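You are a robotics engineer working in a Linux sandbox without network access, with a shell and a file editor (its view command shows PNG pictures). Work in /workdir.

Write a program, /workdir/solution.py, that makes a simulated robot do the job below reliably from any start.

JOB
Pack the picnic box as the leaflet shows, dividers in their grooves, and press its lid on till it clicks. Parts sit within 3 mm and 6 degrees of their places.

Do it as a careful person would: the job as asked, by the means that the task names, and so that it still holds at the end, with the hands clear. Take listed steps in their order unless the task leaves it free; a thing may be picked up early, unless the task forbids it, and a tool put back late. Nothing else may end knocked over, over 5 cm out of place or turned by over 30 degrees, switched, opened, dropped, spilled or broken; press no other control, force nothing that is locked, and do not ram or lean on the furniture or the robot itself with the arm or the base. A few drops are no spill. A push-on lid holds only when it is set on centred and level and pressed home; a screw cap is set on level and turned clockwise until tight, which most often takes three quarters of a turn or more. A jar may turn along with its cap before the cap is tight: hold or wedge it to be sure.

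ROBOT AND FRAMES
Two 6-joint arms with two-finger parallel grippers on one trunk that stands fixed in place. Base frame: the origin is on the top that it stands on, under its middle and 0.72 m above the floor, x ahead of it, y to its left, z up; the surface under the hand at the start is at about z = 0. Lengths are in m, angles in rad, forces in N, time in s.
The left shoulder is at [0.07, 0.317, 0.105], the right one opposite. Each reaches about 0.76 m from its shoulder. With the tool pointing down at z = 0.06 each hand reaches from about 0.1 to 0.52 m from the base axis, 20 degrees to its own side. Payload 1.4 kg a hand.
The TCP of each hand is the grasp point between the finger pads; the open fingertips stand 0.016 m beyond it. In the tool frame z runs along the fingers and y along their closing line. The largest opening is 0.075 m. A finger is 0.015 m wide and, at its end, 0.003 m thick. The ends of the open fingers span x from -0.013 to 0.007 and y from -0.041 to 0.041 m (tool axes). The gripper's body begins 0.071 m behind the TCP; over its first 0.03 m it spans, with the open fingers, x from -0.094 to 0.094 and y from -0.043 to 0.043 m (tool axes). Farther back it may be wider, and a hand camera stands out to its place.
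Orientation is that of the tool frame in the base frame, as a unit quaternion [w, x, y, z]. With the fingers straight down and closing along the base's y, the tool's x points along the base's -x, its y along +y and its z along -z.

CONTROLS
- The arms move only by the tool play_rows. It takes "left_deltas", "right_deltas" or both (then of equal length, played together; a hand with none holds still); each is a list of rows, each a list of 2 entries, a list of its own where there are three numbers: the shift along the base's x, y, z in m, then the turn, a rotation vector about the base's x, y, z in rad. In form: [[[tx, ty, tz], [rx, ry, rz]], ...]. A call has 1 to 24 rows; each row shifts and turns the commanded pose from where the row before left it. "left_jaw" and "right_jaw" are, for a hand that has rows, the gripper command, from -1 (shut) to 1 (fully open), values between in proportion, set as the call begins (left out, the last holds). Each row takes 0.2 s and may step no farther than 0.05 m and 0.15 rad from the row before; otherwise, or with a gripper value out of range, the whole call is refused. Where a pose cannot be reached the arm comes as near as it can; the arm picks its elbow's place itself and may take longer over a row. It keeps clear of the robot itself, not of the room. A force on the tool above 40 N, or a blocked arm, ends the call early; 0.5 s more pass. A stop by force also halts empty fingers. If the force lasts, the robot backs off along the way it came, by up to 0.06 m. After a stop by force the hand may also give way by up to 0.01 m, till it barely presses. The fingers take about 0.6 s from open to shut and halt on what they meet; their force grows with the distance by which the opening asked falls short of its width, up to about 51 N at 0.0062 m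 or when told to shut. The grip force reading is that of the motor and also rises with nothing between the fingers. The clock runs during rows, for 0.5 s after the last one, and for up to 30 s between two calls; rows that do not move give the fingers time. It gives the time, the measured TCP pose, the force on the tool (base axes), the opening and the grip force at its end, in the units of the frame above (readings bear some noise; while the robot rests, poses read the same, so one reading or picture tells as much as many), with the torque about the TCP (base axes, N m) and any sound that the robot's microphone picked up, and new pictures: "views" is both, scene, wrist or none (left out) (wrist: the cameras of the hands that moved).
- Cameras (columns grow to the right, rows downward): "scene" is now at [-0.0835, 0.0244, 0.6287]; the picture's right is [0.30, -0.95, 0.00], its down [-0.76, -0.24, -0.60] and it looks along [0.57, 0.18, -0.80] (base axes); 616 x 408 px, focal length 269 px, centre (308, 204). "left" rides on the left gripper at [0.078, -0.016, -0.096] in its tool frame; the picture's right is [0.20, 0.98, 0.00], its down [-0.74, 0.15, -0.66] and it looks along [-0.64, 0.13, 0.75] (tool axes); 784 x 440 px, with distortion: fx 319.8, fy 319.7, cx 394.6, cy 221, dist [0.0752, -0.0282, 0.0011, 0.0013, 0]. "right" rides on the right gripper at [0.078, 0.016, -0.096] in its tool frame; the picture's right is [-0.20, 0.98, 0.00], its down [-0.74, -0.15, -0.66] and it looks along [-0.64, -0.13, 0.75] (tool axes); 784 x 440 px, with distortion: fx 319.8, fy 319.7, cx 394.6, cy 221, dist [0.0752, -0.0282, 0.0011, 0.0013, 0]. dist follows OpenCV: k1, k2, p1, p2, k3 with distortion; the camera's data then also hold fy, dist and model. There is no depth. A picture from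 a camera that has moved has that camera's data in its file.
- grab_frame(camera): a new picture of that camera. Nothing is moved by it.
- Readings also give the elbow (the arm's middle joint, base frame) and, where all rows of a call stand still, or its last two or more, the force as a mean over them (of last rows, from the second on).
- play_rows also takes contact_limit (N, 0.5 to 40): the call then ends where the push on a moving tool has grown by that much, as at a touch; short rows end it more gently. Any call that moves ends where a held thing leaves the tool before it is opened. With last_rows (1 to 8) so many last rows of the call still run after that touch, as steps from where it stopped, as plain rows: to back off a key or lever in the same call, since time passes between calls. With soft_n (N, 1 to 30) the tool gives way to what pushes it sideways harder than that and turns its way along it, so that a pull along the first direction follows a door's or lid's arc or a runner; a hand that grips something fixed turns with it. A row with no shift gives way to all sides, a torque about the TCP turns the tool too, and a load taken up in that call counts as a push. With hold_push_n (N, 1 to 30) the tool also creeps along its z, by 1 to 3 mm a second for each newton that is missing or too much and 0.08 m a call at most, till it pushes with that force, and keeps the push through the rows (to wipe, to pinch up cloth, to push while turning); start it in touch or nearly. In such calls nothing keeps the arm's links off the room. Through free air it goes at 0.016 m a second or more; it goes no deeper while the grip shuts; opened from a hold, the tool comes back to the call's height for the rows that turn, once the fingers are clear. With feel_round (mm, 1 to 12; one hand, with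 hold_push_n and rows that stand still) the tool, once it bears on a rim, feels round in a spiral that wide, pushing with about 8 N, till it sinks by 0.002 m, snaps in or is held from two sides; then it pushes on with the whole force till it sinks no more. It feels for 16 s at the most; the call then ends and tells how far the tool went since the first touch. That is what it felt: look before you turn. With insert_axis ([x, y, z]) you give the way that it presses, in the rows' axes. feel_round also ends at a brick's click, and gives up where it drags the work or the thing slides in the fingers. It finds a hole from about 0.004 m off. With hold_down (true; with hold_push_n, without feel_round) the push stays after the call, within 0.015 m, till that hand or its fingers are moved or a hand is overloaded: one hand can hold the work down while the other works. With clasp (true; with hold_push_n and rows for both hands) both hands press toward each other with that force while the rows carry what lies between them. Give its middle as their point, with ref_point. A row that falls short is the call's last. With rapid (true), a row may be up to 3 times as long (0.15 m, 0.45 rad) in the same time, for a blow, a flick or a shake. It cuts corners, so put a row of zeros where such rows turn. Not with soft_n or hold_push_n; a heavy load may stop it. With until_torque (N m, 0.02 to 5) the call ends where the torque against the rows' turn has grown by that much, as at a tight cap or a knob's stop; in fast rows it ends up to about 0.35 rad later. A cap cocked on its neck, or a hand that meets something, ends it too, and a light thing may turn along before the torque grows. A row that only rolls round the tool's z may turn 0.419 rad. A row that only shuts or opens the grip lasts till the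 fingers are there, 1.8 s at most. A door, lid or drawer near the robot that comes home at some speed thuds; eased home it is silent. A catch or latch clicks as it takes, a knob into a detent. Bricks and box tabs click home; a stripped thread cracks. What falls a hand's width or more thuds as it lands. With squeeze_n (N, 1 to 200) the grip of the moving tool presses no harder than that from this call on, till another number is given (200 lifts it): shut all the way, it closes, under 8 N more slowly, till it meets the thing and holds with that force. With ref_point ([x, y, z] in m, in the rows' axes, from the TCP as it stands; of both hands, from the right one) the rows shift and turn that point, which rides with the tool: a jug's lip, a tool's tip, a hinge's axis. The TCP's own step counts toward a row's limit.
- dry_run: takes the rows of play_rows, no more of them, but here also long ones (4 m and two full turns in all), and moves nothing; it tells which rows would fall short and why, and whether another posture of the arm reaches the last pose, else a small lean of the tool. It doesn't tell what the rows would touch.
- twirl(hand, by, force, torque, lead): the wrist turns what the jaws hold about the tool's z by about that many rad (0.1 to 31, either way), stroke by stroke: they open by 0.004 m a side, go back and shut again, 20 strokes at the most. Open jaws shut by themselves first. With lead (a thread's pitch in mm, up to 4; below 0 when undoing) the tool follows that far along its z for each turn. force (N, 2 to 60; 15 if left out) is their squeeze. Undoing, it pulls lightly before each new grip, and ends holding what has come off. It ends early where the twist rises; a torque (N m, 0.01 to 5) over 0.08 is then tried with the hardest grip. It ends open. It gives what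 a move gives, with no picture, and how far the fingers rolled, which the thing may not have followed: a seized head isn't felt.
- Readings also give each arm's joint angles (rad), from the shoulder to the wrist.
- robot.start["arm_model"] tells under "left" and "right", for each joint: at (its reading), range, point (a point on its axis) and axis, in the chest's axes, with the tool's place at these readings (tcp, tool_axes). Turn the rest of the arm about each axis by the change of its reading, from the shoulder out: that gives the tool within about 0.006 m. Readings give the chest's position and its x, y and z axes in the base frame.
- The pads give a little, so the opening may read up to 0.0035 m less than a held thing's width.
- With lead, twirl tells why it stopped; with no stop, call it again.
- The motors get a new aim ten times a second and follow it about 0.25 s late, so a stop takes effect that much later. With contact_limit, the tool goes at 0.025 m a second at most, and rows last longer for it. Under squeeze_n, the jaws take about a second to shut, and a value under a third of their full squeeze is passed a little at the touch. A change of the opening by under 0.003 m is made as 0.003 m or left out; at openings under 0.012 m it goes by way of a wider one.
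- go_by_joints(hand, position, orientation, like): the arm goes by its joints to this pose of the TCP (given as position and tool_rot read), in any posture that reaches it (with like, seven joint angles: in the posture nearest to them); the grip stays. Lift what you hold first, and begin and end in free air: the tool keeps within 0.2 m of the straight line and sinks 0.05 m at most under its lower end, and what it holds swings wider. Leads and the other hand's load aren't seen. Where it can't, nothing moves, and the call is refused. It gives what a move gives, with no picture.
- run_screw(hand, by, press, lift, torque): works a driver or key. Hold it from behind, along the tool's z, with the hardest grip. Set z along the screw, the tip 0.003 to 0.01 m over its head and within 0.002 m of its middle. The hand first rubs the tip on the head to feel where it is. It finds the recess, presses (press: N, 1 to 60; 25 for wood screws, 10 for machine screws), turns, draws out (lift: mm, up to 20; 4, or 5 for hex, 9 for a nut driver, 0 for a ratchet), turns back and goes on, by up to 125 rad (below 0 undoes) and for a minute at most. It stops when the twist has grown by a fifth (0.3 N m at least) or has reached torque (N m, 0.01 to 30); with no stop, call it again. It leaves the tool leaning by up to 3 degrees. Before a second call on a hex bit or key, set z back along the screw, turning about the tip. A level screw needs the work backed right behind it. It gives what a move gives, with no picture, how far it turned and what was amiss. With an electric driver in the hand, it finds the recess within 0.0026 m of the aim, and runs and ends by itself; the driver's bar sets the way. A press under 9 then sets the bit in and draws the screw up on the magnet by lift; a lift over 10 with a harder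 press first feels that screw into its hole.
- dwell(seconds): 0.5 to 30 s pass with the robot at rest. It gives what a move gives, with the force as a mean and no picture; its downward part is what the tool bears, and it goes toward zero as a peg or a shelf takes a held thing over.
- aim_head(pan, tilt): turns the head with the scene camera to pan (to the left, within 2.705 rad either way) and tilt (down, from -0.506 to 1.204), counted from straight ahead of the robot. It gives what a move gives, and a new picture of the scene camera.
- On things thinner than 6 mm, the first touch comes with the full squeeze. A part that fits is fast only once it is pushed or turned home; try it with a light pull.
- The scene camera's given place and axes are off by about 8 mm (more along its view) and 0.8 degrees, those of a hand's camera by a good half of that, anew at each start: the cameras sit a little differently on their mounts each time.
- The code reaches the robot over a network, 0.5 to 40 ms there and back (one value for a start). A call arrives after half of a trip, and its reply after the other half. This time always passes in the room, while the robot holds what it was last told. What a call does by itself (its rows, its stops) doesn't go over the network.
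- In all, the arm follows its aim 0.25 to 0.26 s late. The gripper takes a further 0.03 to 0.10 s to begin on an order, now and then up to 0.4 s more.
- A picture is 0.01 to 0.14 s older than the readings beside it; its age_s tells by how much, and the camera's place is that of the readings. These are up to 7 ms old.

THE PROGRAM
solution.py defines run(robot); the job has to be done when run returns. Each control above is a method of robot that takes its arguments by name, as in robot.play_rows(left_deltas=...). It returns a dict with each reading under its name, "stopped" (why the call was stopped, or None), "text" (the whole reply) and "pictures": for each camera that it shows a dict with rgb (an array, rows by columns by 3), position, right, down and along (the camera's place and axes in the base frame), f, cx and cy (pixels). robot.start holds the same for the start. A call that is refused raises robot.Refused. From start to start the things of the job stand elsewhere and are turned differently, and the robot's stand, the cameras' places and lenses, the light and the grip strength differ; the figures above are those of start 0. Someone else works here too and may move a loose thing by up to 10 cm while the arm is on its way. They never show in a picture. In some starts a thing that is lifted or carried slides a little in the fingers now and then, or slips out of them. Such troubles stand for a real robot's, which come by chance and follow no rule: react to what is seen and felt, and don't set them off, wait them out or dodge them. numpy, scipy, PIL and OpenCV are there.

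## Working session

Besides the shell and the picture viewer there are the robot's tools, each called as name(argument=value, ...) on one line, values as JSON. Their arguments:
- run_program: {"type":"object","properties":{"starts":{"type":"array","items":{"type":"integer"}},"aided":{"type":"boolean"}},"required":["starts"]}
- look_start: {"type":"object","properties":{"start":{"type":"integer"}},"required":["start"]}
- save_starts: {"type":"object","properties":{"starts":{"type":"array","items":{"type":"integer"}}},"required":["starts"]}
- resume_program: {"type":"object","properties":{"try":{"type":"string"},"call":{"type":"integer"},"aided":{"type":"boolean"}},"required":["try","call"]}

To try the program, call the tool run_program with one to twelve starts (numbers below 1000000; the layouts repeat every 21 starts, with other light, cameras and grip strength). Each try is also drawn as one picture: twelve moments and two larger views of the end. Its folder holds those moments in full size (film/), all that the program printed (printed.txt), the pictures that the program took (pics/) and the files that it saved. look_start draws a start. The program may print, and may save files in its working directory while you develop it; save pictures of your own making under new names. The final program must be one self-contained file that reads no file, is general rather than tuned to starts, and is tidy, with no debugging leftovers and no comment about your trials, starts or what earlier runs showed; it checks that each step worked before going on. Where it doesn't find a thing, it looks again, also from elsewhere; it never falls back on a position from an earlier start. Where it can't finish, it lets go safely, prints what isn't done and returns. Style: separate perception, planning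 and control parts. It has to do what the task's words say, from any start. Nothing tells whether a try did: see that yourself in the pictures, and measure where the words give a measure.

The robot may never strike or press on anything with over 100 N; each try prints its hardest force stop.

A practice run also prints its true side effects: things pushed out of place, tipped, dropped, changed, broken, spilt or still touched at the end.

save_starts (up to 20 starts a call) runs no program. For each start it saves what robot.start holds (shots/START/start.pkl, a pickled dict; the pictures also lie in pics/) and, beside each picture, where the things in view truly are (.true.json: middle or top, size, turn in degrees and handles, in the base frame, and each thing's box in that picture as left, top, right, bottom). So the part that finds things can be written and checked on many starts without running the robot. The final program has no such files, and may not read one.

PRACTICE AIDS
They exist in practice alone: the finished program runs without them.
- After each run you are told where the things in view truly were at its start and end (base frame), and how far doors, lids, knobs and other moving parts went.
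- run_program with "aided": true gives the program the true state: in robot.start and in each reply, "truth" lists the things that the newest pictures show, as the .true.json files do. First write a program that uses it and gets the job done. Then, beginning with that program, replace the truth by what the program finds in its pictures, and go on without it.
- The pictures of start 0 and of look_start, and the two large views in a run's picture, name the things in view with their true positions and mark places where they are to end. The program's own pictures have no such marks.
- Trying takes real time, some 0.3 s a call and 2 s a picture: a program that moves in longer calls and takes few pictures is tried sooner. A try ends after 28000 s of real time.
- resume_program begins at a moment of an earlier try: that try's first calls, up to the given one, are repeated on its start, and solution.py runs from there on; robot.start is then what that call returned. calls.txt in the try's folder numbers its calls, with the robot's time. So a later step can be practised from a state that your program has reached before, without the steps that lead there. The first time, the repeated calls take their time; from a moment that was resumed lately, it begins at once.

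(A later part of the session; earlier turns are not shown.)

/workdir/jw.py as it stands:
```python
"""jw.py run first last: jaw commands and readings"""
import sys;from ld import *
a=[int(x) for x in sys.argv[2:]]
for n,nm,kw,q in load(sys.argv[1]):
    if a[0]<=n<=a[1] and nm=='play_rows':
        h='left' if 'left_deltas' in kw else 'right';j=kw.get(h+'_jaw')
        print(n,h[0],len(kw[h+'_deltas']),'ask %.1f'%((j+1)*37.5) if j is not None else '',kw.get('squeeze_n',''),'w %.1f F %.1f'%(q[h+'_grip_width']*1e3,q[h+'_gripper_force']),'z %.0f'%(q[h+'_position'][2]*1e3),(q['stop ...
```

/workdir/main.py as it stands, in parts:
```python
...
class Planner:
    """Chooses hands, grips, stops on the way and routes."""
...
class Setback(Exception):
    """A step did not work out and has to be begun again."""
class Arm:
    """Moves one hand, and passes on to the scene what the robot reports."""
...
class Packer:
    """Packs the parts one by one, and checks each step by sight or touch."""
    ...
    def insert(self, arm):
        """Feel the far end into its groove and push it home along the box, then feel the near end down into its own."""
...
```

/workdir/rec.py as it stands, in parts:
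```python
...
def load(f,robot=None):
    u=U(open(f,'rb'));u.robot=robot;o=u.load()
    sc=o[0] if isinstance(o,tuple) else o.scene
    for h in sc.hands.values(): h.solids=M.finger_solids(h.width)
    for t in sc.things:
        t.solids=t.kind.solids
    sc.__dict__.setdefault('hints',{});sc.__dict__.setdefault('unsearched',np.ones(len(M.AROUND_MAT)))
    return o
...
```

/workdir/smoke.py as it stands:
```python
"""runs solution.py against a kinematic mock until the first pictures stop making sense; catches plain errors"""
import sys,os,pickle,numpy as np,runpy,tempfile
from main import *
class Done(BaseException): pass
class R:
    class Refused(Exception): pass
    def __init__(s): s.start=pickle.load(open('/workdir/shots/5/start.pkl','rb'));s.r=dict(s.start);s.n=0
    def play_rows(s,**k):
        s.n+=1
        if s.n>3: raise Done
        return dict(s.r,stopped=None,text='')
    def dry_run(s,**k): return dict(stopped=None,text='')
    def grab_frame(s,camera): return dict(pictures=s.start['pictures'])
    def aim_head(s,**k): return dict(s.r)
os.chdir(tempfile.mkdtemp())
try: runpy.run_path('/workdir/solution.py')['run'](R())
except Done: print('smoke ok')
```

```bash
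cd /workdir && cat > a.py <<'E'
import glob,pickle,numpy as np
from collections import defaultdict
for d in sorted(glob.glob('runs/027*')):
    out=pickle.load(open(d+'/exp.pkl','rb'))
    cur=None
    for name,i,k,w,t,a,b,c,m in out:
        if m!='P3': continue
        if i!=cur: print('\n',d[-3:],name,w,end=': ');cur=i
        print('%.1f>%.1f:%.1f/%.1f(%.1f)%s'%(a[0]-w,t-w,b[0]-w,b[1],b[3]-a[3],'' if abs(c[0]-b[0])<.6 else '>>%.1f/%.1f'%(c[0]-w,c[1])),end=' ')
E
python3 a.py
```

```text
 t10 roll 35.8: 4.2>-2.2:-3.8/1.8(1.1) 4.2>-2.5:-2.7/0.9(1.0) 4.5>-2.8:-4.3/2.1(1.2) 4.9>-2.2:-2.0/0.8(1.1) 4.9>-2.5:-3.8/1.2(1.1) 5.1>-2.8:-2.7/0.9(1.1) 5.4>-2.2:-2.4/1.0(0.9) 5.6>-2.5:-2.4/1.5(1.2) 5.6>-2.8:-4.3/2.1(1.2) 5.6>-2.2:-2.0/1.0(0.9) 5.8>-2.5:-4.3/2.0(1.1) 5.8>-2.8:-2.9/1.7(0.9) 6.1>-2.2:-2.0/0.1(1.4) 7.2>-2.5:-2.9/0.0(0.7) 7.2>-2.8:-2.9/0.0(0.9) 7.2>-2.2:-2.0/0.1(1.0) 7.2>-2.5:-2.9/0.0(1.0) 7.2>-2.8:-2.9/0.1(0.7) 8.1>-2.2:-2.0/0.0(0.9) 8.1>-2.5:-2.9/0.0(1.0) 8.1>-2.8:-2.9/0.0(1.0) 8.1>-2.2:-2.0/0.0(0.7) 8.1>-2.5:-2.9/0.1(0.9) 9.1>-2.8:-2.9/0.1(1.0) 
 t10 pink cake 29.8: 4.2>-2.2:-3.6/2.2(1.0) 4.5>-2.5:-2.4/1.3(1.1) 4.7>-2.8:-3.3/1.7(1.0) 4.7>-2.2:-2.2/0.5(1.0) 4.7>-2.5:-3.8/1.5(1.0) 5.4>-2.8:-3.8/1.8(0.8) 5.4>-2.2:-3.6/1.9(1.0) 5.4>-2.5:-2.4/0.6(0.7) 5.6>-2.8:-3.8/2.2(0.9) 6.3>-2.2:-3.8/2.0(1.1) 6.3>-2.5:-2.7/1.0(1.0) 6.3>-2.8:-3.6/1.6(0.9) 6.5>-2.2:-2.2/0.9(1.0) 6.8>-2.5:-3.8/1.9(1.0) 7.2>-2.8:-2.7/1.9(1.3) 7.5>-2.2:-2.4/0.4(1.0) 7.7>-2.5:-3.8/2.3(1.0) 7.2>-2.8:-2.7/1.2(0.7) 7.5>-2.2:-2.4/1.2(0.9) 7.7>-2.5:-3.8/1.9(0.9) 8.2>-2.8:-2.7/0.9(1.2) 8.4>-2.2:-2.4/1.1(0.9) 8.6>-2.5:-3.1/1.5(0.9) 8.8>-2.8:-2.9/1.8(1.1) 
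 t10 omelette 42.2: 3.8>-2.2:-2.2/0.6(0.8) 3.8>-2.5:-4.2/2.4(1.2) 4.7>-2.8:-3.1/1.2(0.9) 4.9>-2.2:-3.3/1.4(1.0) 4.7>-2.5:-2.2/0.0(1.6) 4.9>-2.8:-2.9/0.9(0.9) 5.2>-2.2:-1.9/0.0(0.9) 5.2>-2.5:-2.9/0.9(0.9) 5.4>-2.8:-2.4/1.3(5.6) 5.4>-2.2:-2.4/1.3(0.7) 5.6>-2.5:-2.4/1.2(5.5) 5.6>-2.8:-3.1/1.0(1.0) 5.9>-2.2:-2.2/0.1(0.8) 6.8>-2.5:-2.2/0.1(0.9) 6.8>-2.8:-2.9/1.4(0.9) 7.0>-2.2:-1.9/0.0(1.0) 7.0>-2.5:-2.6/1.4(0.7) 7.3>-2.8:-2.6/1.1(5.5) 7.5>-2.2:-2.4/0.5(1.0) 7.7>-2.5:-2.4/0.6(5.6) 7.7>-2.8:-3.1/1.0(0.7) 7.9>-2.2:-2.2/0.0(0.9) 8.9>-2.5:-2.2/0.0(1.0) 8.9>-2.8:-2.9/1.4(1.0) 
 t11 roll 35.8: 3.9>-2.2:-1.8/1.2(0.9) 3.9>-2.5:-2.9/1.0(1.1) 4.4>-2.8:-2.6/1.0(0.9) 4.4>-2.2:-2.3/1.0(1.0) 4.7>-2.5:-2.0/0.8(1.0) 4.7>-2.8:-3.1/1.2(1.1) 5.0>-2.2:-3.7/3.1(0.8) 5.0>-2.5:-2.9/1.2(1.0) 5.2>-2.8:-2.6/0.9(0.7) 5.5>-2.2:-2.3/0.9(0.9) 5.5>-2.5:-2.6/0.0(1.5) 6.6>-2.8:-2.6/0.0(0.9) 6.6>-2.2:-2.6/0.1(0.9) 6.6>-2.5:-2.6/0.1(1.1) 6.6>-2.8:-2.6/0.1(0.9) 6.6>-2.2:-2.6/0.1(1.0) 7.4>-2.5:-2.6/0.0(0.8) 7.4>-2.8:-2.6/0.0(1.0) 7.4>-2.2:-2.6/0.2(0.9) 7.4>-2.5:-2.6/0.0(1.0) 7.4>-2.8:-2.6/0.0(0.9) 8.5>-2.2:-2.6/0.1(0.9) 8.5>-2.5:-2.6/0.1(0.9) 8.5>-2.8:-2.6/0.1(0.9) 
 t11 pink cake 29.8: 4.0>-2.2:-3.3/4.9(1.0) 4.2>-2.5:-2.8/0.0(0.7) 4.2>-2.8:-2.8/0.1(0.9) 4.2>-2.2:-2.8/0.1(0.7) 4.2>-2.5:-2.8/0.1(1.0) 5.3>-2.8:-2.8/0.1(1.0) 5.3>-2.2:-2.8/0.2(1.0) 5.3>-2.5:-2.8/0.1(0.9) 5.3>-2.8:-2.8/0.0(0.9) 5.3>-2.2:-2.8/0.1(0.9) 6.4>-2.5:-2.8/0.0(0.9) 6.4>-2.8:-2.8/0.0(0.9) 6.4>-2.2:-2.8/0.0(0.9) 6.4>-2.5:-2.8/0.1(0.9) 6.4>-2.8:-2.8/0.0(0.7) 7.2>-2.2:-2.8/0.1(0.7) 7.2>-2.5:-2.8/0.1(0.9) 7.2>-2.8:-2.8/0.0(0.8) 7.2>-2.2:-2.8/0.1(1.0) 7.2>-2.5:-2.8/0.2(1.0) 8.3>-2.8:-2.8/0.0(1.0) 8.3>-2.2:-2.8/0.1(1.0) 8.3>-2.5:-2.8/0.1(1.0) 8.3>-2.8:-2.8/0.0(0.9) 
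 t11 omelette 42.2: 4.5>-2.2:-2.0/1.9(0.7) 4.0>-2.5:-3.6/2.0(0.7) 4.5>-2.8:-4.1/1.8(1.1) 4.8>-2.2:-2.0/0.0(1.6) 5.3>-2.5:-2.5/1.9(1.0) 4.5>-2.8:-1.7/0.0(1.7) 5.3>-2.2:-2.2/1.8(1.0) 5.6>-2.5:-1.4/0.1(1.8) 5.6>-2.8:-4.7/1.7(0.9)>>-1.7/0.1 5.3>-2.2:-2.5/1.9(0.9) 5.9>-2.5:-1.4/0.1(1.7) 6.4>-2.8:-2.0/0.0(1.7) 6.4>-2.2:-2.5/0.2(0.8) 6.7>-2.5:-2.5/0.0(1.0) 6.7>-2.8:-2.5/0.0(5.6) 6.7>-2.2:-2.5/0.0(0.9) 7.5>-2.5:-2.5/0.1(0.9) 7.5>-2.8:-2.5/0.0(0.9) 7.5>-2.2:-2.5/0.2(0.9) 7.5>-2.5:-2.5/0.1(0.9) 7.5>-2.8:-2.5/0.0(0.9) 8.6>-2.2:-2.5/0.1(0.9) 8.6>-2.5:-2.5/0.1(0.9) 8.6>-2.8:-2.5/0.0(0.9) 
 t14 roll 35.8: 4.4>-2.2:-2.5/1.2(1.1) 4.7>-2.5:-3.7/2.0(1.0) 4.4>-2.8:-3.7/2.7(0.7) 4.1>-2.2:-3.4/1.5(1.2) 4.7>-2.5:-3.7/1.6(1.1) 5.3>-2.8:-4.0/2.3(1.0) 5.3>-2.2:-3.7/1.9(1.1) 5.3>-2.5:-4.0/1.7(0.9) 5.9>-2.8:-2.8/1.2(1.0) 6.2>-2.2:-3.7/1.6(1.1) 6.5>-2.5:-4.0/2.3(0.8) 6.2>-2.8:-2.5/0.0(0.8) 6.5>-2.2:-2.5/0.0(0.9) 6.5>-2.5:-2.5/0.0(1.3) 6.5>-2.8:-2.5/0.0(0.9) 7.4>-2.2:-2.5/0.0(0.9) 7.4>-2.5:-2.5/0.0(1.0) 7.4>-2.8:-2.5/0.0(0.9) 7.4>-2.2:-2.5/0.1(0.9) 7.4>-2.5:-2.5/0.0(0.9) 7.4>-2.8:-2.5/0.0(0.9) 8.6>-2.2:-2.5/0.2(0.7) 8.6>-2.5:-2.5/0.0(0.9) 8.6>-2.8:-2.5/0.1(0.9) 
 t14 pink cake 29.8: 4.1>-2.2:-3.7/1.8(0.8) 4.4>-2.5:-4.0/1.6(0.9) 4.1>-2.8:-3.1/0.8(0.8) 5.0>-2.2:-1.9/0.0(0.7) 5.0>-2.5:-2.8/0.0(0.9) 5.0>-2.8:-2.8/0.1(0.9) 5.0>-2.2:-1.9/0.2(0.9) 5.0>-2.5:-2.8/0.0(0.7) 6.2>-2.8:-2.8/0.1(0.9) 6.2>-2.2:-1.9/0.0(0.7) 6.2>-2.5:-2.8/0.1(0.9) 6.2>-2.8:-2.8/0.0(1.0) 6.2>-2.2:-1.9/0.0(0.7) 6.2>-2.5:-2.8/0.0(0.9) 7.1>-2.8:-2.8/0.0(0.9) 7.1>-2.2:-1.9/0.1(0.9) 7.1>-2.5:-2.8/0.1(0.9) 7.1>-2.8:-2.8/0.1(0.9) 8.0>-2.2:-1.9/0.2(0.7) 8.0>-2.5:-2.8/0.0(0.9) 8.0>-2.8:-2.8/0.0(0.9) 8.0>-2.2:-1.9/0.1(0.9) 8.0>-2.5:-2.8/0.0(0.9) 9.2>-2.8:-2.8/0.2(0.9) 
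 t14 omelette 42.2: 3.7>-2.2:-2.3/1.0(1.2) 3.7>-2.5:-3.8/1.3(1.1) 4.0>-2.8:-2.3/0.1(1.6)>>-3.2/0.6 4.9>-2.2:-2.0/0.1(0.7) 4.9>-2.5:-2.0/0.3(5.5) 4.9>-2.8:-2.9/1.1(0.9) 4.9>-2.2:-2.0/0.1(0.9) 4.9>-2.5:-2.9/0.6(0.9) 5.2>-2.8:-2.6/0.4(1.1) 5.2>-2.2:-2.6/1.8(1.0) 6.4>-2.5:-2.3/0.6(0.9) 6.7>-2.8:-2.0/0.0(1.7) 6.1>-2.2:-2.0/0.0(0.9) 7.0>-2.5:-2.9/1.0(0.9) 7.3>-2.8:-2.6/0.4(1.3) 7.3>-2.2:-2.6/0.5(0.9) 7.6>-2.5:-2.3/0.6(1.1) 7.6>-2.8:-2.0/0.1(1.6) 7.9>-2.2:-2.0/0.0(0.9) 7.9>-2.5:-2.9/0.7(0.9) 8.2>-2.8:-2.6/0.0(1.6) 8.5>-2.2:-2.3/0.6(0.9) 8.5>-2.5:-2.3/0.4(5.5) 8.8>-2.8:-3.2/0.7(1.0) 
 t18 roll 35.8: 4.1>-2.2:-3.6/1.6(1.1) 4.5>-2.5:-3.3/1.5(0.7) 4.5>-2.8:-4.0/2.1(1.5) 4.1>-2.2:-3.6/1.5(1.2) 4.5>-2.5:-4.0/1.0(0.8) 5.1>-2.8:-4.0/2.5(1.4) 5.1>-2.2:-3.6/1.8(1.2) 5.5>-2.5:-10.3/10.9(0.8)>>-2.5/0.1 5.5>-2.8:-2.5/0.0(0.9) 5.5>-2.2:-2.5/0.1(0.9) 5.5>-2.5:-2.5/0.1(0.9) 6.5>-2.8:-2.5/0.1(0.7) 6.5>-2.2:-2.5/0.1(1.0) 6.5>-2.5:-2.5/0.1(0.9) 6.5>-2.8:-2.5/0.0(1.0) 6.5>-2.2:-2.5/0.1(0.9) 7.6>-2.5:-2.5/0.0(0.7) 7.6>-2.8:-2.5/0.0(0.9) 7.6>-2.2:-2.5/0.2(0.7) 7.6>-2.5:-2.5/0.0(0.9) 7.6>-2.8:-2.5/0.2(1.1) 8.6>-2.2:-2.5/0.1(0.9) 8.6>-2.5:-2.5/0.1(0.7) 8.6>-2.8:-2.5/0.1(0.9) 
 t18 pink cake 29.8: 3.5>-2.2:-2.2/1.1(1.0) 3.8>-2.5:-3.9/2.7(0.8) 4.1>-2.8:-3.9/2.1(0.8) 4.1>-2.2:-3.6/1.9(0.8) 4.5>-2.5:-3.9/3.2(0.9) 5.2>-2.8:-3.9/2.4(0.8) 5.2>-2.2:-3.9/2.1(1.1) 5.2>-2.5:-2.5/1.2(1.0) 5.5>-2.8:-4.3/2.6(0.8) 5.9>-2.2:-3.6/1.7(0.7) 6.2>-2.5:-2.5/1.2(1.1) 6.6>-2.8:-4.3/2.2(1.0) 6.9>-2.2:-3.9/2.2(1.1) 6.2>-2.5:-2.9/1.0(0.9) 6.2>-2.8:-4.3/2.5(0.9) 6.9>-2.2:-3.9/2.3(0.9) 7.3>-2.5:-2.5/1.5(1.0) 7.3>-2.8:-4.3/2.3(1.0) 7.6>-2.2:-1.8/0.1(1.6) 8.3>-2.5:-2.9/0.1(0.7) 8.3>-2.8:-2.9/0.0(0.9) 8.3>-2.2:-1.8/0.0(0.7) 8.3>-2.5:-2.9/0.1(1.0) 8.3>-2.8:-2.9/0.1(0.9) 
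 t18 omelette 42.2: 3.6>-2.2:-3.7/1.5(0.7) 4.3>-2.5:-2.3/0.0(1.7) 4.7>-2.8:-3.0/0.8(0.9) 5.1>-2.2:-1.9/0.0(1.3) 5.1>-2.5:-1.9/0.0(0.9) 5.1>-2.8:-3.0/0.6(0.9) 5.1>-2.2:-1.9/0.1(0.9) 5.1>-2.5:-2.7/0.7(0.7) 5.1>-2.8:-2.7/0.3(1.2) 5.4>-2.2:-2.7/0.6(0.9) 6.4>-2.5:-2.3/0.1(1.0) 6.4>-2.8:-1.9/0.0(1.7) 6.1>-2.2:-1.9/0.1(0.9) 7.1>-2.5:-1.9/0.1(0.7) 7.1>-2.8:-3.0/0.5(1.0) 7.1>-2.2:-1.9/0.0(0.9) 7.1>-2.5:-2.7/0.3(0.9) 7.1>-2.8:-2.7/0.8(2.5) 7.5>-2.2:-2.7/0.6(0.9) 7.5>-2.5:-2.3/0.4(1.1) 7.5>-2.8:-1.9/0.0(1.7) 7.8>-2.2:-1.9/0.0(0.9) 7.8>-2.5:-1.9/0.0(0.7) 8.9>-2.8:-3.0/0.9(1.0) 
 rt5 roll 35.8: 4.2>-2.2:-3.3/1.8(1.1) 3.6>-2.5:-3.3/1.7(0.9) 4.8>-2.8:-3.0/1.4(1.0) 5.1>-2.2:-3.3/1.9(0.9) 4.5>-2.5:-2.2/1.0(1.0) 4.8>-2.8:-3.0/0.2(0.7) 5.1>-2.2:-1.9/0.1(1.0) 5.1>-2.5:-1.9/0.0(0.9) 6.0>-2.8:-3.0/0.7(0.9) 6.0>-2.2:-1.9/0.2(1.0) 6.0>-2.5:-2.7/0.5(1.1) 6.2>-2.8:-2.7/0.3(0.9) 6.2>-2.2:-1.9/0.1(1.0) 6.2>-2.5:-2.7/0.8(0.9) 6.2>-2.8:-2.7/0.3(5.5) 7.4>-2.2:-2.7/0.6(0.9) 7.4>-2.5:-2.5/0.0(0.9) 7.4>-2.8:-2.5/0.6(5.6) 7.4>-2.2:-2.5/0.1(0.9) 7.4>-2.5:-2.5/0.0(0.9) 8.6>-2.8:-2.5/0.1(1.0) 8.6>-2.2:-2.5/0.0(0.9) 8.6>-2.5:-2.5/0.1(0.9) 8.6>-2.8:-2.5/0.1(0.9) 
 rt5 pink cake 29.8: 4.4>-2.2:-3.4/1.4(0.9) 4.7>-2.5:-8.3/6.4(1.0)>>-2.8/0.1 4.1>-2.8:-2.8/0.0(1.0) 4.1>-2.2:-2.0/0.0(0.9) 5.0>-2.5:-2.8/0.1(0.9) 5.3>-2.8:-2.8/0.1(1.0) 5.3>-2.2:-1.7/0.0(0.7) 5.3>-2.5:-2.8/0.1(0.9) 5.3>-2.8:-2.8/0.1(0.9) 6.2>-2.2:-1.7/0.2(0.7) 6.2>-2.5:-2.8/0.1(0.9) 6.2>-2.8:-2.8/0.0(0.9) 6.2>-2.2:-1.7/0.0(0.7) 6.2>-2.5:-2.8/0.0(1.0) 7.3>-2.8:-2.8/0.1(0.9) 7.3>-2.2:-1.7/0.1(0.7) 7.3>-2.5:-2.8/0.1(1.2) 7.3>-2.8:-2.8/0.0(0.9) 7.3>-2.2:-1.7/0.1(0.7) 8.2>-2.5:-2.8/0.1(0.9) 8.2>-2.8:-2.8/0.2(0.9) 8.2>-2.2:-1.7/0.0(0.9) 8.2>-2.5:-2.8/0.1(0.9) 8.2>-2.8:-2.8/0.0(0.7) 
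 rt5 omelette 42.2: 4.2>-2.2:-3.9/1.5(1.1) 4.2>-2.5:-2.5/1.4(0.9) 4.5>-2.8:-3.9/2.0(1.0) 4.2>-2.2:-3.9/2.2(1.1) 5.1>-2.5:-2.8/1.4(0.7) 5.4>-2.8:-4.2/1.6(1.1) 4.8>-2.2:-2.2/0.0(1.3) 4.8>-2.5:-1.6/0.0(1.6)>>-2.5/1.8 5.4>-2.8:-2.8/0.4(1.6) 5.4>-2.2:-2.5/0.6(0.7) 5.6>-2.5:-2.2/0.6(5.6) 6.5>-2.8:-1.9/0.1(1.7) 6.2>-2.2:-1.9/0.0(0.9) 7.1>-2.5:-2.8/1.0(0.9) 7.1>-2.8:-2.5/0.1(5.6) 7.4>-2.2:-2.5/0.5(1.0) 7.7>-2.5:-2.2/0.6(0.7) 7.7>-2.8:-3.1/1.2(1.0) 8.0>-2.2:-1.9/0.2(5.6) 8.0>-2.5:-1.9/0.1(1.6) 8.3>-2.8:-2.8/0.3(0.7) 8.3>-2.2:-2.5/0.6(1.0) 8.3>-2.5:-2.5/0.5(0.9) 8.6>-2.8:-3.1/0.2(1.3) 
 rt7 roll 35.8: 4.4>-2.2:-2.3/1.3(0.7) 4.0>-2.5:-1.5/0.0(1.7)>>-3.0/1.4 4.0>-2.8:-2.7/2.0(0.9) 4.4>-2.2:-2.7/0.6(0.8) 4.4>-2.5:-3.4/1.6(0.9) 5.5>-2.8:-3.0/0.0(1.3) 5.2>-2.2:-1.9/0.1(1.0) 5.2>-2.5:-3.0/0.3(0.9) 5.9>-2.8:-3.0/0.0(0.9) 5.9>-2.2:-1.9/0.0(0.9) 5.9>-2.5:-3.0/0.4(0.9) 5.9>-2.8:-2.7/0.2(0.9) 6.3>-2.2:-1.9/0.1(0.9) 6.3>-2.5:-2.7/0.0(0.9) 7.1>-2.8:-2.7/0.1(0.9) 7.1>-2.2:-1.9/0.0(0.9) 7.1>-2.5:-2.7/0.0(0.9) 7.1>-2.8:-2.7/0.0(0.9) 7.1>-2.2:-1.9/0.1(1.0) 8.3>-2.5:-2.7/0.0(0.9) 8.3>-2.8:-2.7/0.0(0.9) 8.3>-2.2:-1.9/0.0(0.9) 8.3>-2.5:-2.7/0.1(0.9) 8.3>-2.8:-2.7/0.1(0.9) 
 rt7 pink cake 29.8: 4.1>-2.2:-3.7/1.7(0.9) 4.5>-2.5:-4.1/2.2(0.8) 4.1>-2.8:-2.9/1.1(0.7) 4.5>-2.2:-2.5/0.7(1.0) 4.5>-2.5:-3.7/2.4(0.9) 5.3>-2.8:-4.1/2.4(0.9) 4.9>-2.2:-3.7/1.9(0.8) 5.7>-2.5:-2.5/0.8(0.7) 5.7>-2.8:-3.7/1.4(0.9) 5.7>-2.2:-2.1/1.4(1.0) 5.7>-2.5:-4.1/2.2(0.9) 6.1>-2.8:-2.9/1.1(0.9) 6.1>-2.2:-3.7/1.6(1.1) 6.5>-2.5:-2.5/1.5(1.1) 6.5>-2.8:-3.7/1.9(1.0) 7.6>-2.2:-2.1/0.7(1.0) 6.9>-2.5:-4.1/2.0(0.9) 7.3>-2.8:-2.5/0.8(0.9) 7.3>-2.2:-2.5/0.8(0.9) 7.6>-2.5:-3.3/1.6(0.9) 7.6>-2.8:-3.7/2.0(1.1) 8.4>-2.2:-2.5/1.6(1.0) 8.4>-2.5:-4.1/2.5(1.1) 8.0>-2.8:-2.5/1.3(1.2) 
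 rt7 omelette 42.2: 4.2>-2.2:-2.4/1.2(0.7) 4.6>-2.5:-4.0/1.3(0.9) 4.2>-2.8:-3.6/0.8(0.7) 4.2>-2.2:-2.4/0.5(1.0) 4.6>-2.5:-2.4/0.2(1.5) 4.6>-2.8:-2.4/0.1(1.0) 5.8>-2.2:-2.4/0.0(0.7) 5.8>-2.5:-2.4/0.2(0.9) 5.8>-2.8:-2.4/0.1(0.9) 5.8>-2.2:-2.4/0.0(1.0) 5.8>-2.5:-2.4/0.1(0.7) 6.6>-2.8:-2.4/0.0(0.9) 6.6>-2.2:-2.4/0.0(0.9) 6.6>-2.5:-2.4/0.1(0.9) 6.6>-2.8:-2.4/0.1(0.9) 6.6>-2.2:-2.4/0.0(0.9) 7.7>-2.5:-2.4/0.0(0.7) 7.7>-2.8:-2.4/0.0(1.0) 7.7>-2.2:-2.4/0.1(0.7) 7.7>-2.5:-2.4/0.0(0.9) 7.7>-2.8:-2.4/0.0(0.7) 8.5>-2.2:-2.4/0.1(1.0) 8.5>-2.5:-2.4/0.0(0.9) 8.5>-2.8:-2.4/0.2(1.4) 
```

```bash
cd /workdir && cat > a.py <<'E'
import glob,pickle,numpy as np
from collections import defaultdict
for d in sorted(glob.glob('runs/027*')):
    out=pickle.load(open(d+'/exp.pkl','rb'))
    cur=None
    for name,i,k,w,t,a,b,c,m in out:
        if m=='P3' or 'omel' in name: continue
        if i!=cur: print('\n',d[-2:],name[-4:],end=': ');cur=i;dead=False
        if dead: continue
        x=b[0]-w;dur=b[3]-a[3]
        tag={'P1':'','P2':'b','P4':'s'}[m]
        print(tag+('%.0f'%(-x*10) if x>-5 and b[1]<3.5 and abs(c[0]-b[0])<.6 else '[%.1f>%.1f/%.1f(%.1f)>%.1f]'%(a[0]-w,x,b[1],dur,c[0]-w)),end=' ')
        if x<-8 and b[1]<3: dead=True
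E
python3 a.py
```

```text
 10 roll: 47 b[9.3>-2.9/8.8(1.3)>-4.3] [9.7>-3.4/4.6(1.4)>-3.8] s[9.1>-4.1/4.3(1.4)>-4.3] [9.5>-3.6/3.6(1.5)>-3.8] b27 24 s[10.4>-6.6/7.3(2.1)>-6.8] 29 b27 24 s[10.7>-5.0/7.6(1.5)>-5.7] [11.3>-5.2/2.4(2.2)>-5.2] b20 20 s[11.1>-3.6/12.1(1.5)>-3.8] [12.3>-4.1/3.8(1.6)>-4.3] b13 11 s36 31 b29 29 s[13.2>-5.9/4.2(2.3)>-5.9] 
 10 roll: [9.1>-5.0/3.5(1.9)>-5.0] b[9.1>-5.2/2.8(1.9)>-5.2] [8.8>-4.1/4.9(1.3)>-4.5] s31 29 b18 24 s[10.4>-4.3/12.3(1.5)>-5.7] 24 b22 20 s[10.9>-4.1/10.0(1.5)>-5.2] 22 b20 18 s[11.1>-4.7/5.2(1.6)>-5.2] [11.8>-5.2/3.0(2.1)>-5.2] b[11.8>-2.9/12.0(1.5)>-8.2] 43 s[11.8>-5.7/2.1(1.6)>-5.7] [12.3>-7.7/3.1(2.3)>-7.7] b[12.3>-3.6/1.0(1.5)>-4.5] [12.5>-6.1/1.8(1.7)>-6.1] s[13.0>-5.9/1.6(2.0)>-5.9] 
 10 roll: 27 b[9.5>-2.9/10.2(1.5)>-4.1] [8.8>-5.7/5.0(1.9)>-5.9] s[9.1>-3.6/7.1(1.5)>-4.3] [9.7>-3.4/4.5(1.3)>-3.8] b27 24 s[10.7>-6.1/5.9(2.1)>-6.4] 22 b20 [10.9>-2.4/7.7(1.3)>-3.1] s[10.9>-5.9/6.5(2.1)>-6.4] 20 b20 18 s[11.1>-4.3/7.2(1.5)>-5.2] [11.8>-5.2/6.5(2.5)>-5.7] b6 24 s29 50 b29 6 s34 
 10 cake: 27 b[9.3>-3.6/4.9(1.3)>-4.0] [8.8>-4.7/9.9(1.9)>-5.2] s[9.8>-5.4/3.9(1.9)>-5.6] 24 b33 [9.8>-6.6/6.2(2.1)>-6.8] s43 [10.7>-2.2/0.3(1.6)>-1.5] b24 40 s[10.9>-5.2/4.8(1.6)>-5.4] [10.7>-2.2/0.6(1.6)>-1.5] b33 40 s38 36 b43 29 s38 36 b33 31 s[12.8>-4.7/7.1(1.5)>-5.4] 
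 11 roll: 23 b31 29 s34 20 b29 23 s[10.4>-5.3/3.2(2.3)>-5.3] 10 b10 15 s15 23 b18 18 s34 10 b10 10 s23 31 b18 26 s31 
 11 roll: 12 b2 29 s[9.0>-3.7/5.1(1.4)>-4.2] 31 b26 26 s31 29 b18 26 s[10.4>-4.5/10.6(1.5)>-5.8] 15 b29 4 s[11.5>-5.3/3.1(2.1)>-5.3] 31 b26 7 s31 7 b4 20 s15 
 11 roll: [8.5>-2.3/11.4(1.3)>-2.6] b[9.3>-2.0/10.2(1.3)>-2.0] [9.3>-6.1/2.5(1.5)>-6.1] s[9.8>-5.8/1.2(1.7)>-5.8] [9.3>-8.3/1.0(2.0)>-7.7] 
 11 cake: [9.4>-3.3/6.6(1.3)>-4.1] b9 28 s[9.1>-3.9/4.4(1.4)>-4.1] 28 b17 25 s23 20 b20 17 s[11.2>-3.3/10.9(1.5)>-3.3] 47 b36 39 s[12.0>-7.1/4.9(1.7)>-7.4] 41 b39 [11.8>-5.8/1.9(1.8)>-5.8] s[12.3>-6.0/2.6(1.8)>-6.3] [12.9>-5.8/1.4(2.0)>-5.8] b36 [12.3>-7.1/2.6(2.2)>-7.1] s[12.9>-5.8/1.4(1.9)>-5.8] 
 14 roll: 16 b25 46 s[9.5>-4.9/6.2(1.5)>-5.5] 31 b28 [10.1>-4.9/4.0(2.1)>-5.2] s28 25 b13 19 s49 7 b16 13 s49 10 b34 13 s37 34 b31 19 s[13.1>-5.5/3.4(2.3)>-5.5] 
 14 roll: 13 b40 [8.9>-4.9/5.6(1.9)>-5.5] s31 19 b25 13 s[10.7>-5.8/6.0(2.1)>-6.4] 13 b19 19 s[11.0>-3.7/8.7(1.6)>-5.2] 10 b19 16 s[11.3>-5.2/3.6(2.1)>-5.2] 10 b7 7 s34 28 b22 28 s25 
 14 roll: 13 b28 7 s31 28 b16 25 s[10.7>-6.1/7.0(2.1)>-6.4] 22 b22 19 s34 22 b19 19 s[11.3>-4.9/4.5(1.5)>-4.9] 28 b[12.2>-4.0/4.4(1.5)>-4.3] [11.6>-2.8/9.1(1.5)>-3.4] s49 37 b37 [12.2>-5.8/3.4(1.7)>-6.1] s49 
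 14 cake: [9.2>-2.2/9.2(1.3)>-2.2] b[8.9>-5.2/3.5(2.1)>-4.9] [8.9>-3.4/7.6(1.3)>-4.3] s31 28 b25 31 s28 25 b22 22 s[11.0>-4.0/8.1(1.5)>-5.2] 19 b19 16 s31 [11.9>-2.5/11.3(1.5)>-2.8] b[11.9>-3.4/10.6(1.6)>-2.8] [12.2>-4.0/10.2(1.7)>-4.6] s[11.9>-7.3/8.3(2.3)>-7.3] [12.8>-9.1/1.4(2.1)>-8.8] 
 18 roll: 8 b43 22 s29 [9.3>-2.9/5.2(1.3)>-4.3] b29 25 s[10.4>-2.9/8.2(1.3)>-3.3] 47 b25 15 s[11.1>-4.0/8.5(1.5)>-5.4] 22 b[11.1>-3.3/8.3(1.6)>-4.7] [11.5>-5.4/5.2(2.1)>-5.7] s[11.1>-3.6/10.0(1.5)>-5.0] [11.8>-3.6/6.9(1.5)>-4.7] b[11.5>-5.7/3.7(2.4)>-5.7] [12.1>-3.3/6.4(1.5)>-4.3] s[11.8>-4.0/4.1(1.7)>-4.7] 25 b33 29 s[13.2>-6.4/7.4(2.2)>-6.8] 
 18 roll: [8.6>-2.9/6.7(1.3)>-4.0] b25 [9.3>-3.3/6.2(1.5)>-4.0] s29 [9.3>-2.5/11.2(1.3)>-6.8] b[10.4>-5.4/1.8(1.5)>-5.4] [10.4>-8.5/4.0(2.4)>-8.5] s[10.4>-8.2/7.8(1.7)>-8.5] [10.4>-5.4/0.5(1.8)>-5.4] b[10.4>-5.4/0.8(1.5)>-5.4] [10.7>-5.4/0.7(1.7)>-5.4] s[10.7>-6.8/10.3(1.7)>-8.2] [10.7>-5.4/0.6(1.7)>-5.4] b40 47 s[11.5>-7.5/4.4(1.8)>-7.8] [12.1>-6.4/1.4(1.9)>-6.4] b[11.5>-5.4/4.6(1.4)>-6.1] 40 s[12.1>-6.8/1.7(1.9)>-6.8] [12.5>-5.4/0.7(1.9)>-5.4] b[12.5>-5.4/0.9(1.7)>-5.4] [12.8>-6.1/0.7(2.1)>-6.1] s[12.8>-9.6/6.2(2.5)>-9.6] 
 18 roll: [9.3>-6.1/13.7(2.0)>-7.5] b22 29 s[9.0>-4.0/4.7(1.3)>-4.3] 40 b19 25 s47 25 b22 19 s[11.1>-4.3/7.7(1.5)>-5.4] 22 b11 40 s25 15 b[11.5>-2.5/9.6(1.5)>-3.6] 29 s[12.1>-4.0/4.6(1.5)>-4.3] 36 b40 29 s25 
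 18 cake: [9.0>-5.7/12.9(2.0)>-7.1] b25 25 s32 29 b25 15 s[10.5>-4.3/4.7(1.5)>-4.6] 25 b22 22 s[10.8>-3.6/11.1(1.5)>-5.3] 22 b22 18 s[11.1>-5.7/4.7(2.0)>-5.7] [12.2>-3.9/4.8(1.5)>-4.3] b46 22 s29 [11.8>-3.6/7.5(1.5)>-4.3] b32 29 s25 
 t5 roll: [9.1>-2.5/11.9(1.3)>-3.0] b36 36 s[9.4>-5.4/8.2(1.5)>-6.8] 36 b25 22 s[9.7>-6.2/4.1(1.5)>-6.5] 22 b39 45 s48 45 b42 42 s[11.8>-8.0/7.2(2.2)>-8.3] 39 b27 36 s[12.3>-5.9/9.2(1.7)>-6.8] 36 b36 33 s[12.6>-6.5/3.9(1.7)>-6.5] 
 t5 roll: [9.4>-3.0/8.2(1.4)>-3.9] b[8.9>-5.9/6.1(2.1)>-6.2] [9.7>-9.4/5.3(2.3)>-9.4] s[9.4>-8.0/6.3(1.5)>-8.8] [9.4>-5.4/1.2(1.8)>-5.4] b[9.4>-5.9/2.4(1.3)>-6.2] [10.0>-6.2/8.9(1.5)>-12.6] s[10.3>-8.5/1.7(1.9)>-8.5] 
 t5 roll: 10 b48 7 s33 27 b25 30 s27 22 b19 22 s36 10 b16 39 s27 13 b10 7 s33 19 b4 30 s27 
 t5 cake: 25 b[9.6>-3.7/4.1(1.3)>-4.0] 28 s31 28 b17 25 s[10.5>-6.0/6.6(2.3)>-6.3] 20 b20 17 s[11.1>-4.0/7.9(1.6)>-4.9] 17 b17 17 s46 [12.2>-3.4/6.5(1.5)>-4.3] b28 [12.0>-3.7/5.6(1.5)>-4.3] s[11.7>-4.3/4.2(1.6)>-4.6] [12.5>-3.4/4.8(1.5)>-4.0] b28 25 s31 
 t7 roll: [9.1>-4.2/4.1(1.4)>-4.2] b30 11 s34 23 b23 19 s[9.8>-5.0/13.0(2.0)>-6.5] 15 b11 19 s34 30 b11 19 s[11.4>-5.8/3.6(2.0)>-5.8] 7 b3 30 s30 7 b3 23 s[12.6>-5.4/4.7(1.7)>-5.8] 
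 t7 roll: 27 b23 38 s42 30 b30 27 s[10.2>-5.0/9.2(1.5)>-5.8] 15 b27 23 s[10.6>-5.4/4.6(1.5)>-5.4] 15 b15 11 s34 15 b30 11 s27 50 b27 34 s[12.6>-4.6/7.2(1.6)>-5.4] 
 t7 roll: 42 b50 30 s[9.1>-5.4/1.7(1.7)>-5.4] [9.4>-5.4/1.0(1.7)>-5.4] b30 50 s46 50 b46 46 s[10.6>-6.9/7.8(1.7)>-7.7] 34 b34 30 s[11.8>-5.8/1.9(1.7)>-5.8] 34 b30 [12.2>-5.8/1.4(1.9)>-5.8] s[12.6>-5.8/18.6(2.3)>-5.0] [13.0>-7.7/1.7(2.0)>-7.7] b[12.2>-5.8/0.9(1.7)>-5.8] [12.6>-8.1/1.4(2.2)>-8.1] 
 t7 cake: [9.6>-3.7/4.3(1.3)>-4.1] b[8.8>-0.9/0.5(1.5)>-0.2] 29 s[8.8>-4.1/3.7(1.3)>-4.4] 29 b17 17 s25 21 b21 21 s[11.2>-4.4/6.8(1.5)>-5.2] 9 b13 13 s[11.9>-4.1/6.6(1.5)>-4.4] 29 b[11.9>-5.6/3.5(2.3)>-5.6] 33 s[11.9>-4.1/4.3(1.5)>-4.4] 33 b29 25 s[12.3>-6.0/6.5(2.3)>-6.0] 
```

```bash
cd /workdir && for a in "3 313 318" "14 239 244" "9 352 356" "9 403 407" "9 661 666" "5 558 562" "13 315 319" "5 254 258" "1 114 118" "1 136 140"; do set -- $a; echo "-- $1"; python3 jw.py 28.$1 $(( $2 - 2 )) $3; done
```

```text
-- 3
312 l 6   w 39.9 F 0.0 z 45  401.4
314 l 1 ask 0.0 1 w 22.4 F 14.4 z 45  403.8
315 l 1   w 19.8 F 14.2 z 45  405.1
316 l 1 ask 20.0 200 w 19.0 F 10.6 z 46  405.8
317 l 7   w 18.6 F 9.6 z 106  407.8
-- 14
238 l 8   w 45.6 F 0.0 z 32  309.8
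240 l 1 ask 0.0 1 w 29.1 F 5.8 z 30  312.3
241 l 1   w 27.0 F 9.5 z 31  313.6
242 l 1 ask 27.2 200 w 26.7 F 9.0 z 31  314.4
243 l 8   w 26.7 F 8.6 z 99  316.5
-- 9
351 l 6   w 40.0 F 0.1 z 44  480.8
353 l 1 ask 0.0 1 w 22.5 F 5.7 z 44  483.1
354 l 1   w 22.5 F 4.4 z 44  483.9
355 l 1 ask 22.7 200 w 22.5 F 4.8 z 44  484.6
356 l 7   w 22.5 F 4.8 z 104  486.5
-- 9
402 l 6   w 33.5 F 0.0 z 51  545.1
404 l 1 ask 0.0 1 w 23.2 F 7.0 z 51  547.4
405 l 1   w 22.7 F 4.3 z 51  548.1
406 l 1 ask 22.9 200 w 22.7 F 4.7 z 51  548.9
407 l 6   w 22.7 F 4.0 z 104  550.6
-- 9
660 l 6   w 33.8 F 0.1 z 53  882.3
662 l 1 ask 0.0 1 w 22.5 F 17.1 z 53  884.3
663 l 1   w 18.7 F 6.0 z 53  885.5
664 l 1 ask 18.9 200 w 19.5 F 3.6 z 53  886.9
665 l 6   w 19.5 F 3.6 z 103  888.6
-- 5
556 r 6 ask 33.7  w 33.3 F 0.1 z 68  694.7
558 r 7   w 33.3 F 0.0 z 50  696.9
560 r 1 ask 0.0 1 w 22.9 F 3.3 z 50  699.0
561 r 1 ask 23.1 200 w 23.2 F 3.3 z 50  699.7
562 r 6   w 23.2 F 3.5 z 101  701.5
-- 13
313 l 6 ask 33.7  w 33.7 F 0.1 z 66  383.7
315 l 7   w 33.7 F 0.1 z 47  385.9
317 l 1 ask 0.0 1 w 25.2 F 1.8 z 47  387.4
318 l 1 ask 25.4 200 w 25.2 F 1.8 z 47  388.1
319 l 6   w 25.2 F 2.1 z 98  389.9
-- 5
252 r 7 ask 45.7  w 45.2 F 0.0 z 59  321.3
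254 r 7   w 45.2 F 0.0 z 38  323.5
256 r 1 ask 0.0 1 w 32.2 F 4.0 z 38  325.1
257 r 1 ask 32.4 200 w 31.6 F 1.7 z 38  325.8
258 r 8   w 31.6 F 2.1 z 99  327.9
-- 1
112 l 8 ask 45.7  w 45.6 F 0.0 z 52  145.8
114 l 7   w 45.6 F 0.1 z 26  148.2
116 l 1 ask 0.0 1 w 31.6 F 2.7 z 26  150.5
117 l 1 ask 31.8 200 w 31.6 F 2.9 z 26  151.2
118 l 8   w 31.6 F 2.2 z 93  153.4
-- 1
134 l 8 ask 45.7  w 45.6 F 0.1 z 52  176.6
136 l 7   w 45.6 F 0.0 z 30  178.7
138 l 1 ask 0.0 1 w 32.7 F 1.1 z 29  180.4
139 l 1 ask 32.9 200 w 32.7 F 1.3 z 29  181.2
140 l 8   w 32.7 F 1.2 z 95  183.3
```

```bash
cd /workdir && cat > a.py <<'E'
import glob,pickle,numpy as np
N=0
for d in sorted(glob.glob('runs/024*')):
    out=pickle.load(open(d+'/exp.pkl','rb'))
    cur=None
    for name,i,k,w,t,a,b,c in out:
        if i!=cur: print('\n',d[-2:],name[-4:],end=': ');cur=i
        x=b[0]-w;y=c[0]-w;dur=b[3]-a[3];N+=1
        if min(x,y)<t-w-1.9 or dur>2: print('[%.1f>%.1f: %.1f/%.1f(%.1f)>%.1f/%.1f]'%(a[0]-w,t-w,x,b[1],dur,y,c[1]),end=' ')
        else: print('%.0f/%.0f'%(-y*10,c[1]*10),end=' ')
print(N)
E
python3 a.py
```

```text
 10 roll: 36/21 29/15 45/29 24/7 47/28 54/47 31/19 [-0.1>-3.8: -6.4/5.0(1.0)>-3.1/1.0] 54/36 22/8 20/9 20/7 8/6 
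 10 roll: 47/27 54/40 41/25 36/17 34/14 36/20 34/13 52/42 57/42 15/6 15/7 41/21 27/12 
 10 roll: 47/33 36/23 41/26 29/15 43/30 36/19 31/24 38/17 47/23 24/15 41/24 20/7 45/22 
 10 roll: 24/7 4/6 41/22 29/12 36/19 43/19 29/27 34/19 57/37 22/21 20/17 15/22 13/26 
 10 cake: 45/1 63/5 73/8 52/1 61/0 68/14 50/0 59/10 68/9 56/3 75/13 63/4 [11.6>-5.0: -6.8/2.7(1.6)>-7.0/1.5] 
 10 cake: 45/32 22/6 43/28 [-1.3>-5.0: -12.1/16.6(1.3)>-5.2/0.0] 61/3 70/6 50/2 61/2 68/8 50/1 77/15 75/10 66/3 
 10 ette: 36/19 3/27 8/23 33/28 1/13 [-1.0>-5.0: -12.8/10.6(1.0)>-5.2/2.6] 42/1 42/1 47/17 29/0 45/24 [11.6>-5.0: -7.0/2.8(1.5)>-6.8/2.2] 45/16 
 10 ette: 31/11 47/18 15/10 33/13 1/12 40/15 38/17 47/15 54/20 24/12 22/15 31/10 38/10 
 11 roll: 34/12 50/33 7/22 31/17 37/16 4/15 31/20 37/26 4/8 20/24 20/13 15/11 12/11 
 11 roll: 31/10 29/20 45/24 23/5 39/16 7/7 34/15 50/34 7/9 26/15 23/8 10/12 29/11 
 11 roll: 26/1 37/10 45/6 34/1 42/5 42/9 31/2 56/18 61/15 50/10 37/7 47/0 37/4 
 11 roll: 45/21 50/36 58/43 29/19 34/13 50/28 29/12 50/26 42/0 47/7 37/1 47/2 37/0 
 11 cake: 17/9 25/11 31/19 52/42 20/7 47/35 17/6 23/20 31/22 20/3 55/49 58/45 14/6 
 11 cake: [-1.4>-5.0: -8.2/4.4(1.5)>-5.5/0.3] 63/9 71/8 50/2 58/11 66/7 55/6 66/14 63/12 52/5 [10.7>-6.0: -7.9/2.7(1.7)>-7.4/1.8] 71/13 66/8 
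 11 ette: 39/26 14/20 47/24 33/4 41/6 49/11 36/12 47/12 52/15 52/13 41/12 47/10 36/8 
 11 ette: 33/15 44/25 60/35 30/9 39/8 36/11 52/14 41/7 47/6 [10.2>-3.4: -2.8/0.7(1.5)>-11.4/10.1] 52/6 47/15 36/4 
 14 roll: 46/23 34/26 40/21 37/12 4/7 52/27 28/11 37/14 43/22 10/14 13/34 10/21 7/23 
 14 roll: 31/5 40/14 49/8 37/4 34/5 43/1 31/3 40/4 49/11 28/0 37/6 46/11 43/4 
 14 roll: 31/14 37/22 40/16 28/6 25/7 [-0.7>-4.4: -11.2/15.9(1.1)>-4.3/0.4] 34/0 43/6 [-0.1>-4.4: -4.3/0.5(5.6)>-4.3/0.0] 19/0 49/5 49/9 28/0 
 14 roll: 46/22 40/24 52/34 31/11 37/21 52/36 28/16 52/39 49/31 25/11 31/18 19/8 43/28 
 14 cake: 55/46 22/7 43/24 34/20 37/23 34/16 46/15 55/23 64/39 [10.4>-5.0: -4.9/0.5(2.1)>-4.9/0.1] 76/16 73/8 67/10 
 14 cake: 16/11 25/15 58/16 46/6 64/19 73/9 55/1 64/1 64/1 55/1 55/1 73/1 [11.9>-5.0: -7.0/0.8(1.5)>-4.0/0.0] 
 14 ette: 20/8 29/11 53/33 23/9 44/20 50/17 38/12 56/27 44/15 32/11 56/23 56/20 26/9 
 14 ette: 32/12 2/6 65/31 32/12 41/11 47/15 35/12 41/11 11/9 32/17 20/6 38/13 35/9 
 18 roll: 43/28 40/19 43/23 29/12 47/35 50/37 29/14 36/17 47/22 19/8 54/31 57/35 40/14 
 18 roll: 29/15 36/23 43/22 29/12 36/14 43/17 29/11 36/22 43/18 22/12 19/9 19/8 47/27 
 18 roll: 33/0 33/2 43/5 33/5 40/10 50/10 40/5 36/14 47/9 25/1 47/12 43/8 33/1 
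 18 cake: 50/0 60/5 85/18 57/0 64/7 74/15 53/0 64/1 71/4 67/2 67/6 74/6 64/7 
 18 cake: 57/42 25/9 43/26 46/17 [-2.9>-6.0: -12.0/18.5(0.9)>-6.0/0.0] 67/4 67/1 67/3 74/13 57/1 57/1 74/12 43/2 
 18 ette: 27/12 44/21 13/6 30/11 55/27 13/4 30/15 55/30 51/21 19/15 16/8 16/14 23/9 
 18 ette: 30/13 48/30 16/7 34/13 -1/8 37/24 34/11 48/24 48/23 51/23 19/8 16/11 44/18 
 t5 roll: 33/26 39/24 4/14 30/30 51/26 7/21 30/21 48/31 4/9 22/10 16/26 10/26 7/18 
 t5 roll: 45/25 39/24 36/16 33/14 48/22 [-0.7>-4.4: -3.9/2.5(1.2)>-10.0/11.5] 30/1 39/6 48/8 27/0 45/7 45/6 42/6 
 t5 roll: 30/20 48/24 54/36 30/19 39/15 54/35 30/11 39/12 42/23 22/16 19/8 [11.2>-4.4: -4.8/2.8(2.1)>-4.8/3.5] 27/14 
 t5 roll: 33/17 36/2 45/6 36/0 45/7 42/9 33/0 33/1 42/4 48/2 48/6 48/6 36/1 
 t5 cake: 17/2 25/17 31/13 8/12 37/20 34/22 11/8 37/25 34/17 23/13 20/6 20/2 [12.0>-5.0: -4.6/2.1(2.1)>-4.3/3.2] 
 t5 cake: 14/6 20/15 40/21 40/25 37/28 34/21 54/41 23/12 31/11 17/10 17/13 40/31 54/44 
 t5 ette: 28/14 42/15 48/11 36/6 33/11 68/20 36/14 42/12 51/18 19/7 48/14 33/11 42/11 
 t5 ette: 22/6 57/33 54/26 22/8 51/26 36/13 36/10 42/17 48/20 28/9 36/15 [11.4>-5.0: -3.1/0.9(2.3)>-3.1/1.5] 36/9 
 t7 roll: 34/24 50/29 7/11 27/11 54/28 30/13 27/15 34/15 42/1 50/6 50/8 38/0 38/1 
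 t7 roll: 34/16 42/20 11/5 42/21 34/0 42/4 34/1 42/7 50/13 50/16 46/13 62/8 38/11 
 t7 roll: [0.1>-3.2: -7.3/29.1(1.0)>-2.7/0.0] 54/7 42/3 34/0 42/5 62/9 30/0 38/2 50/13 30/0 38/2 46/4 38/4 
 t7 roll: 34/15 42/22 11/13 34/21 23/14 50/29 38/15 34/11 62/38 19/6 3/9 30/13 11/16 
 t7 cake: 56/50 25/9 33/14 52/23 56/26 37/6 52/17 60/8 72/2 52/1 76/10 76/12 44/2 
 t7 cake: 56/47 25/11 33/16 52/17 56/30 64/38 52/15 68/40 37/5 [10.4>-5.0: -6.4/2.8(2.1)>-6.4/3.4] 48/15 48/15 37/15 
 t7 ette: 28/16 44/20 55/25 32/16 40/15 48/19 36/14 44/19 63/30 20/12 20/10 40/5 36/11 
 t7 ette: 32/15 51/28 48/20 36/12 44/19 51/28 [-0.1>-3.4: -5.5/3.0(1.3)>-5.1/2.5] 51/30 48/9 36/3 44/8 44/9 40/7 611
```

```bash
cd /workdir && cat > solution.py <<'E'
import sys; sys.path.insert(0,'/workdir')
import rec, main as M, numpy as np, pickle
def run(robot):
    out=[];cur=[]
    pick=M.Packer.pick
    def pick2(pk,thing):
        cur[:]=[thing];return pick(pk,thing)
    M.Packer.pick=pick2
    def close(arm,width,squeeze):
        h=arm.hand.name;R=arm.robot;thing=cur[0]
        if 'cake' in thing.kind.name: width-=.0006
        def go(w,n,move=False,**k):
            if w is not None: k[h+'_jaw']=2*w/.075-1
            rows=[[[0,0,0],[0,0,0]]]*n
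            if move:
                z=[(-1)**i*.0002*(1 if i in(0,n-1) else 2) for i in range(n)]
                z[-1]=-sum(z[:-1]) or .00005
                rows=[[[0,0,float(v)],[0,0,0]] for v in z]
            r=R.play_rows(**{h+'_deltas':rows},**k)
            return (r[h+'_grip_width']*1e3,r[h+'_gripper_force'],bool(r['stopped']),r['clock'])
        a=go(width+.0099,1,squeeze_n=200)
        plan=[(9.9,5),(9.9,4),(9.9,5),(9.9,6),(6.9,3),(6.9,4),(3.9,2),(9.9,5),(3.9,1),(3.9,3)]*2
        for k,(up,n) in enumerate(plan):
            if k: a=go(width+up*1e-3,1,squeeze_n=200)
            b=go(0,n,True,squeeze_n=1)
            dent=width*1e3-b[0]
            if 1.9<dent<4.6 and b[1]<3.5: c=go(b[0]*1e-3+.0002,2,squeeze_n=200);ok=1
            else: c=go(width+.0005,1,squeeze_n=200) if dent>2.6 else go(width+.0039,1,squeeze_n=200);ok=0
            out.append((thing.kind.name,id(thing),k,width*1e3,up,n,a,b,c,ok));pickle.dump(out,open('exp.pkl','wb'))
        go(width+.012,2,squeeze_n=200)
        thing.packed=True
        raise M.Setback('x')
    M.Arm.close=close
    M.print=lambda *a:None
    M.Planner.next_part=lambda s: next((t for t in s.scene.parts if not t.packed),None)
    M.Packer.upcoming=lambda s: next((t for t in s.scene.parts if not t.packed and s.attempts[t]<3),None) if s.scene.box.sure else s.scene.box
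    rec.run(robot,only=['roll','cake','omelette'],calls=800,limit=99)
E
python3 smoke.py
```

```text
smoke ok
```

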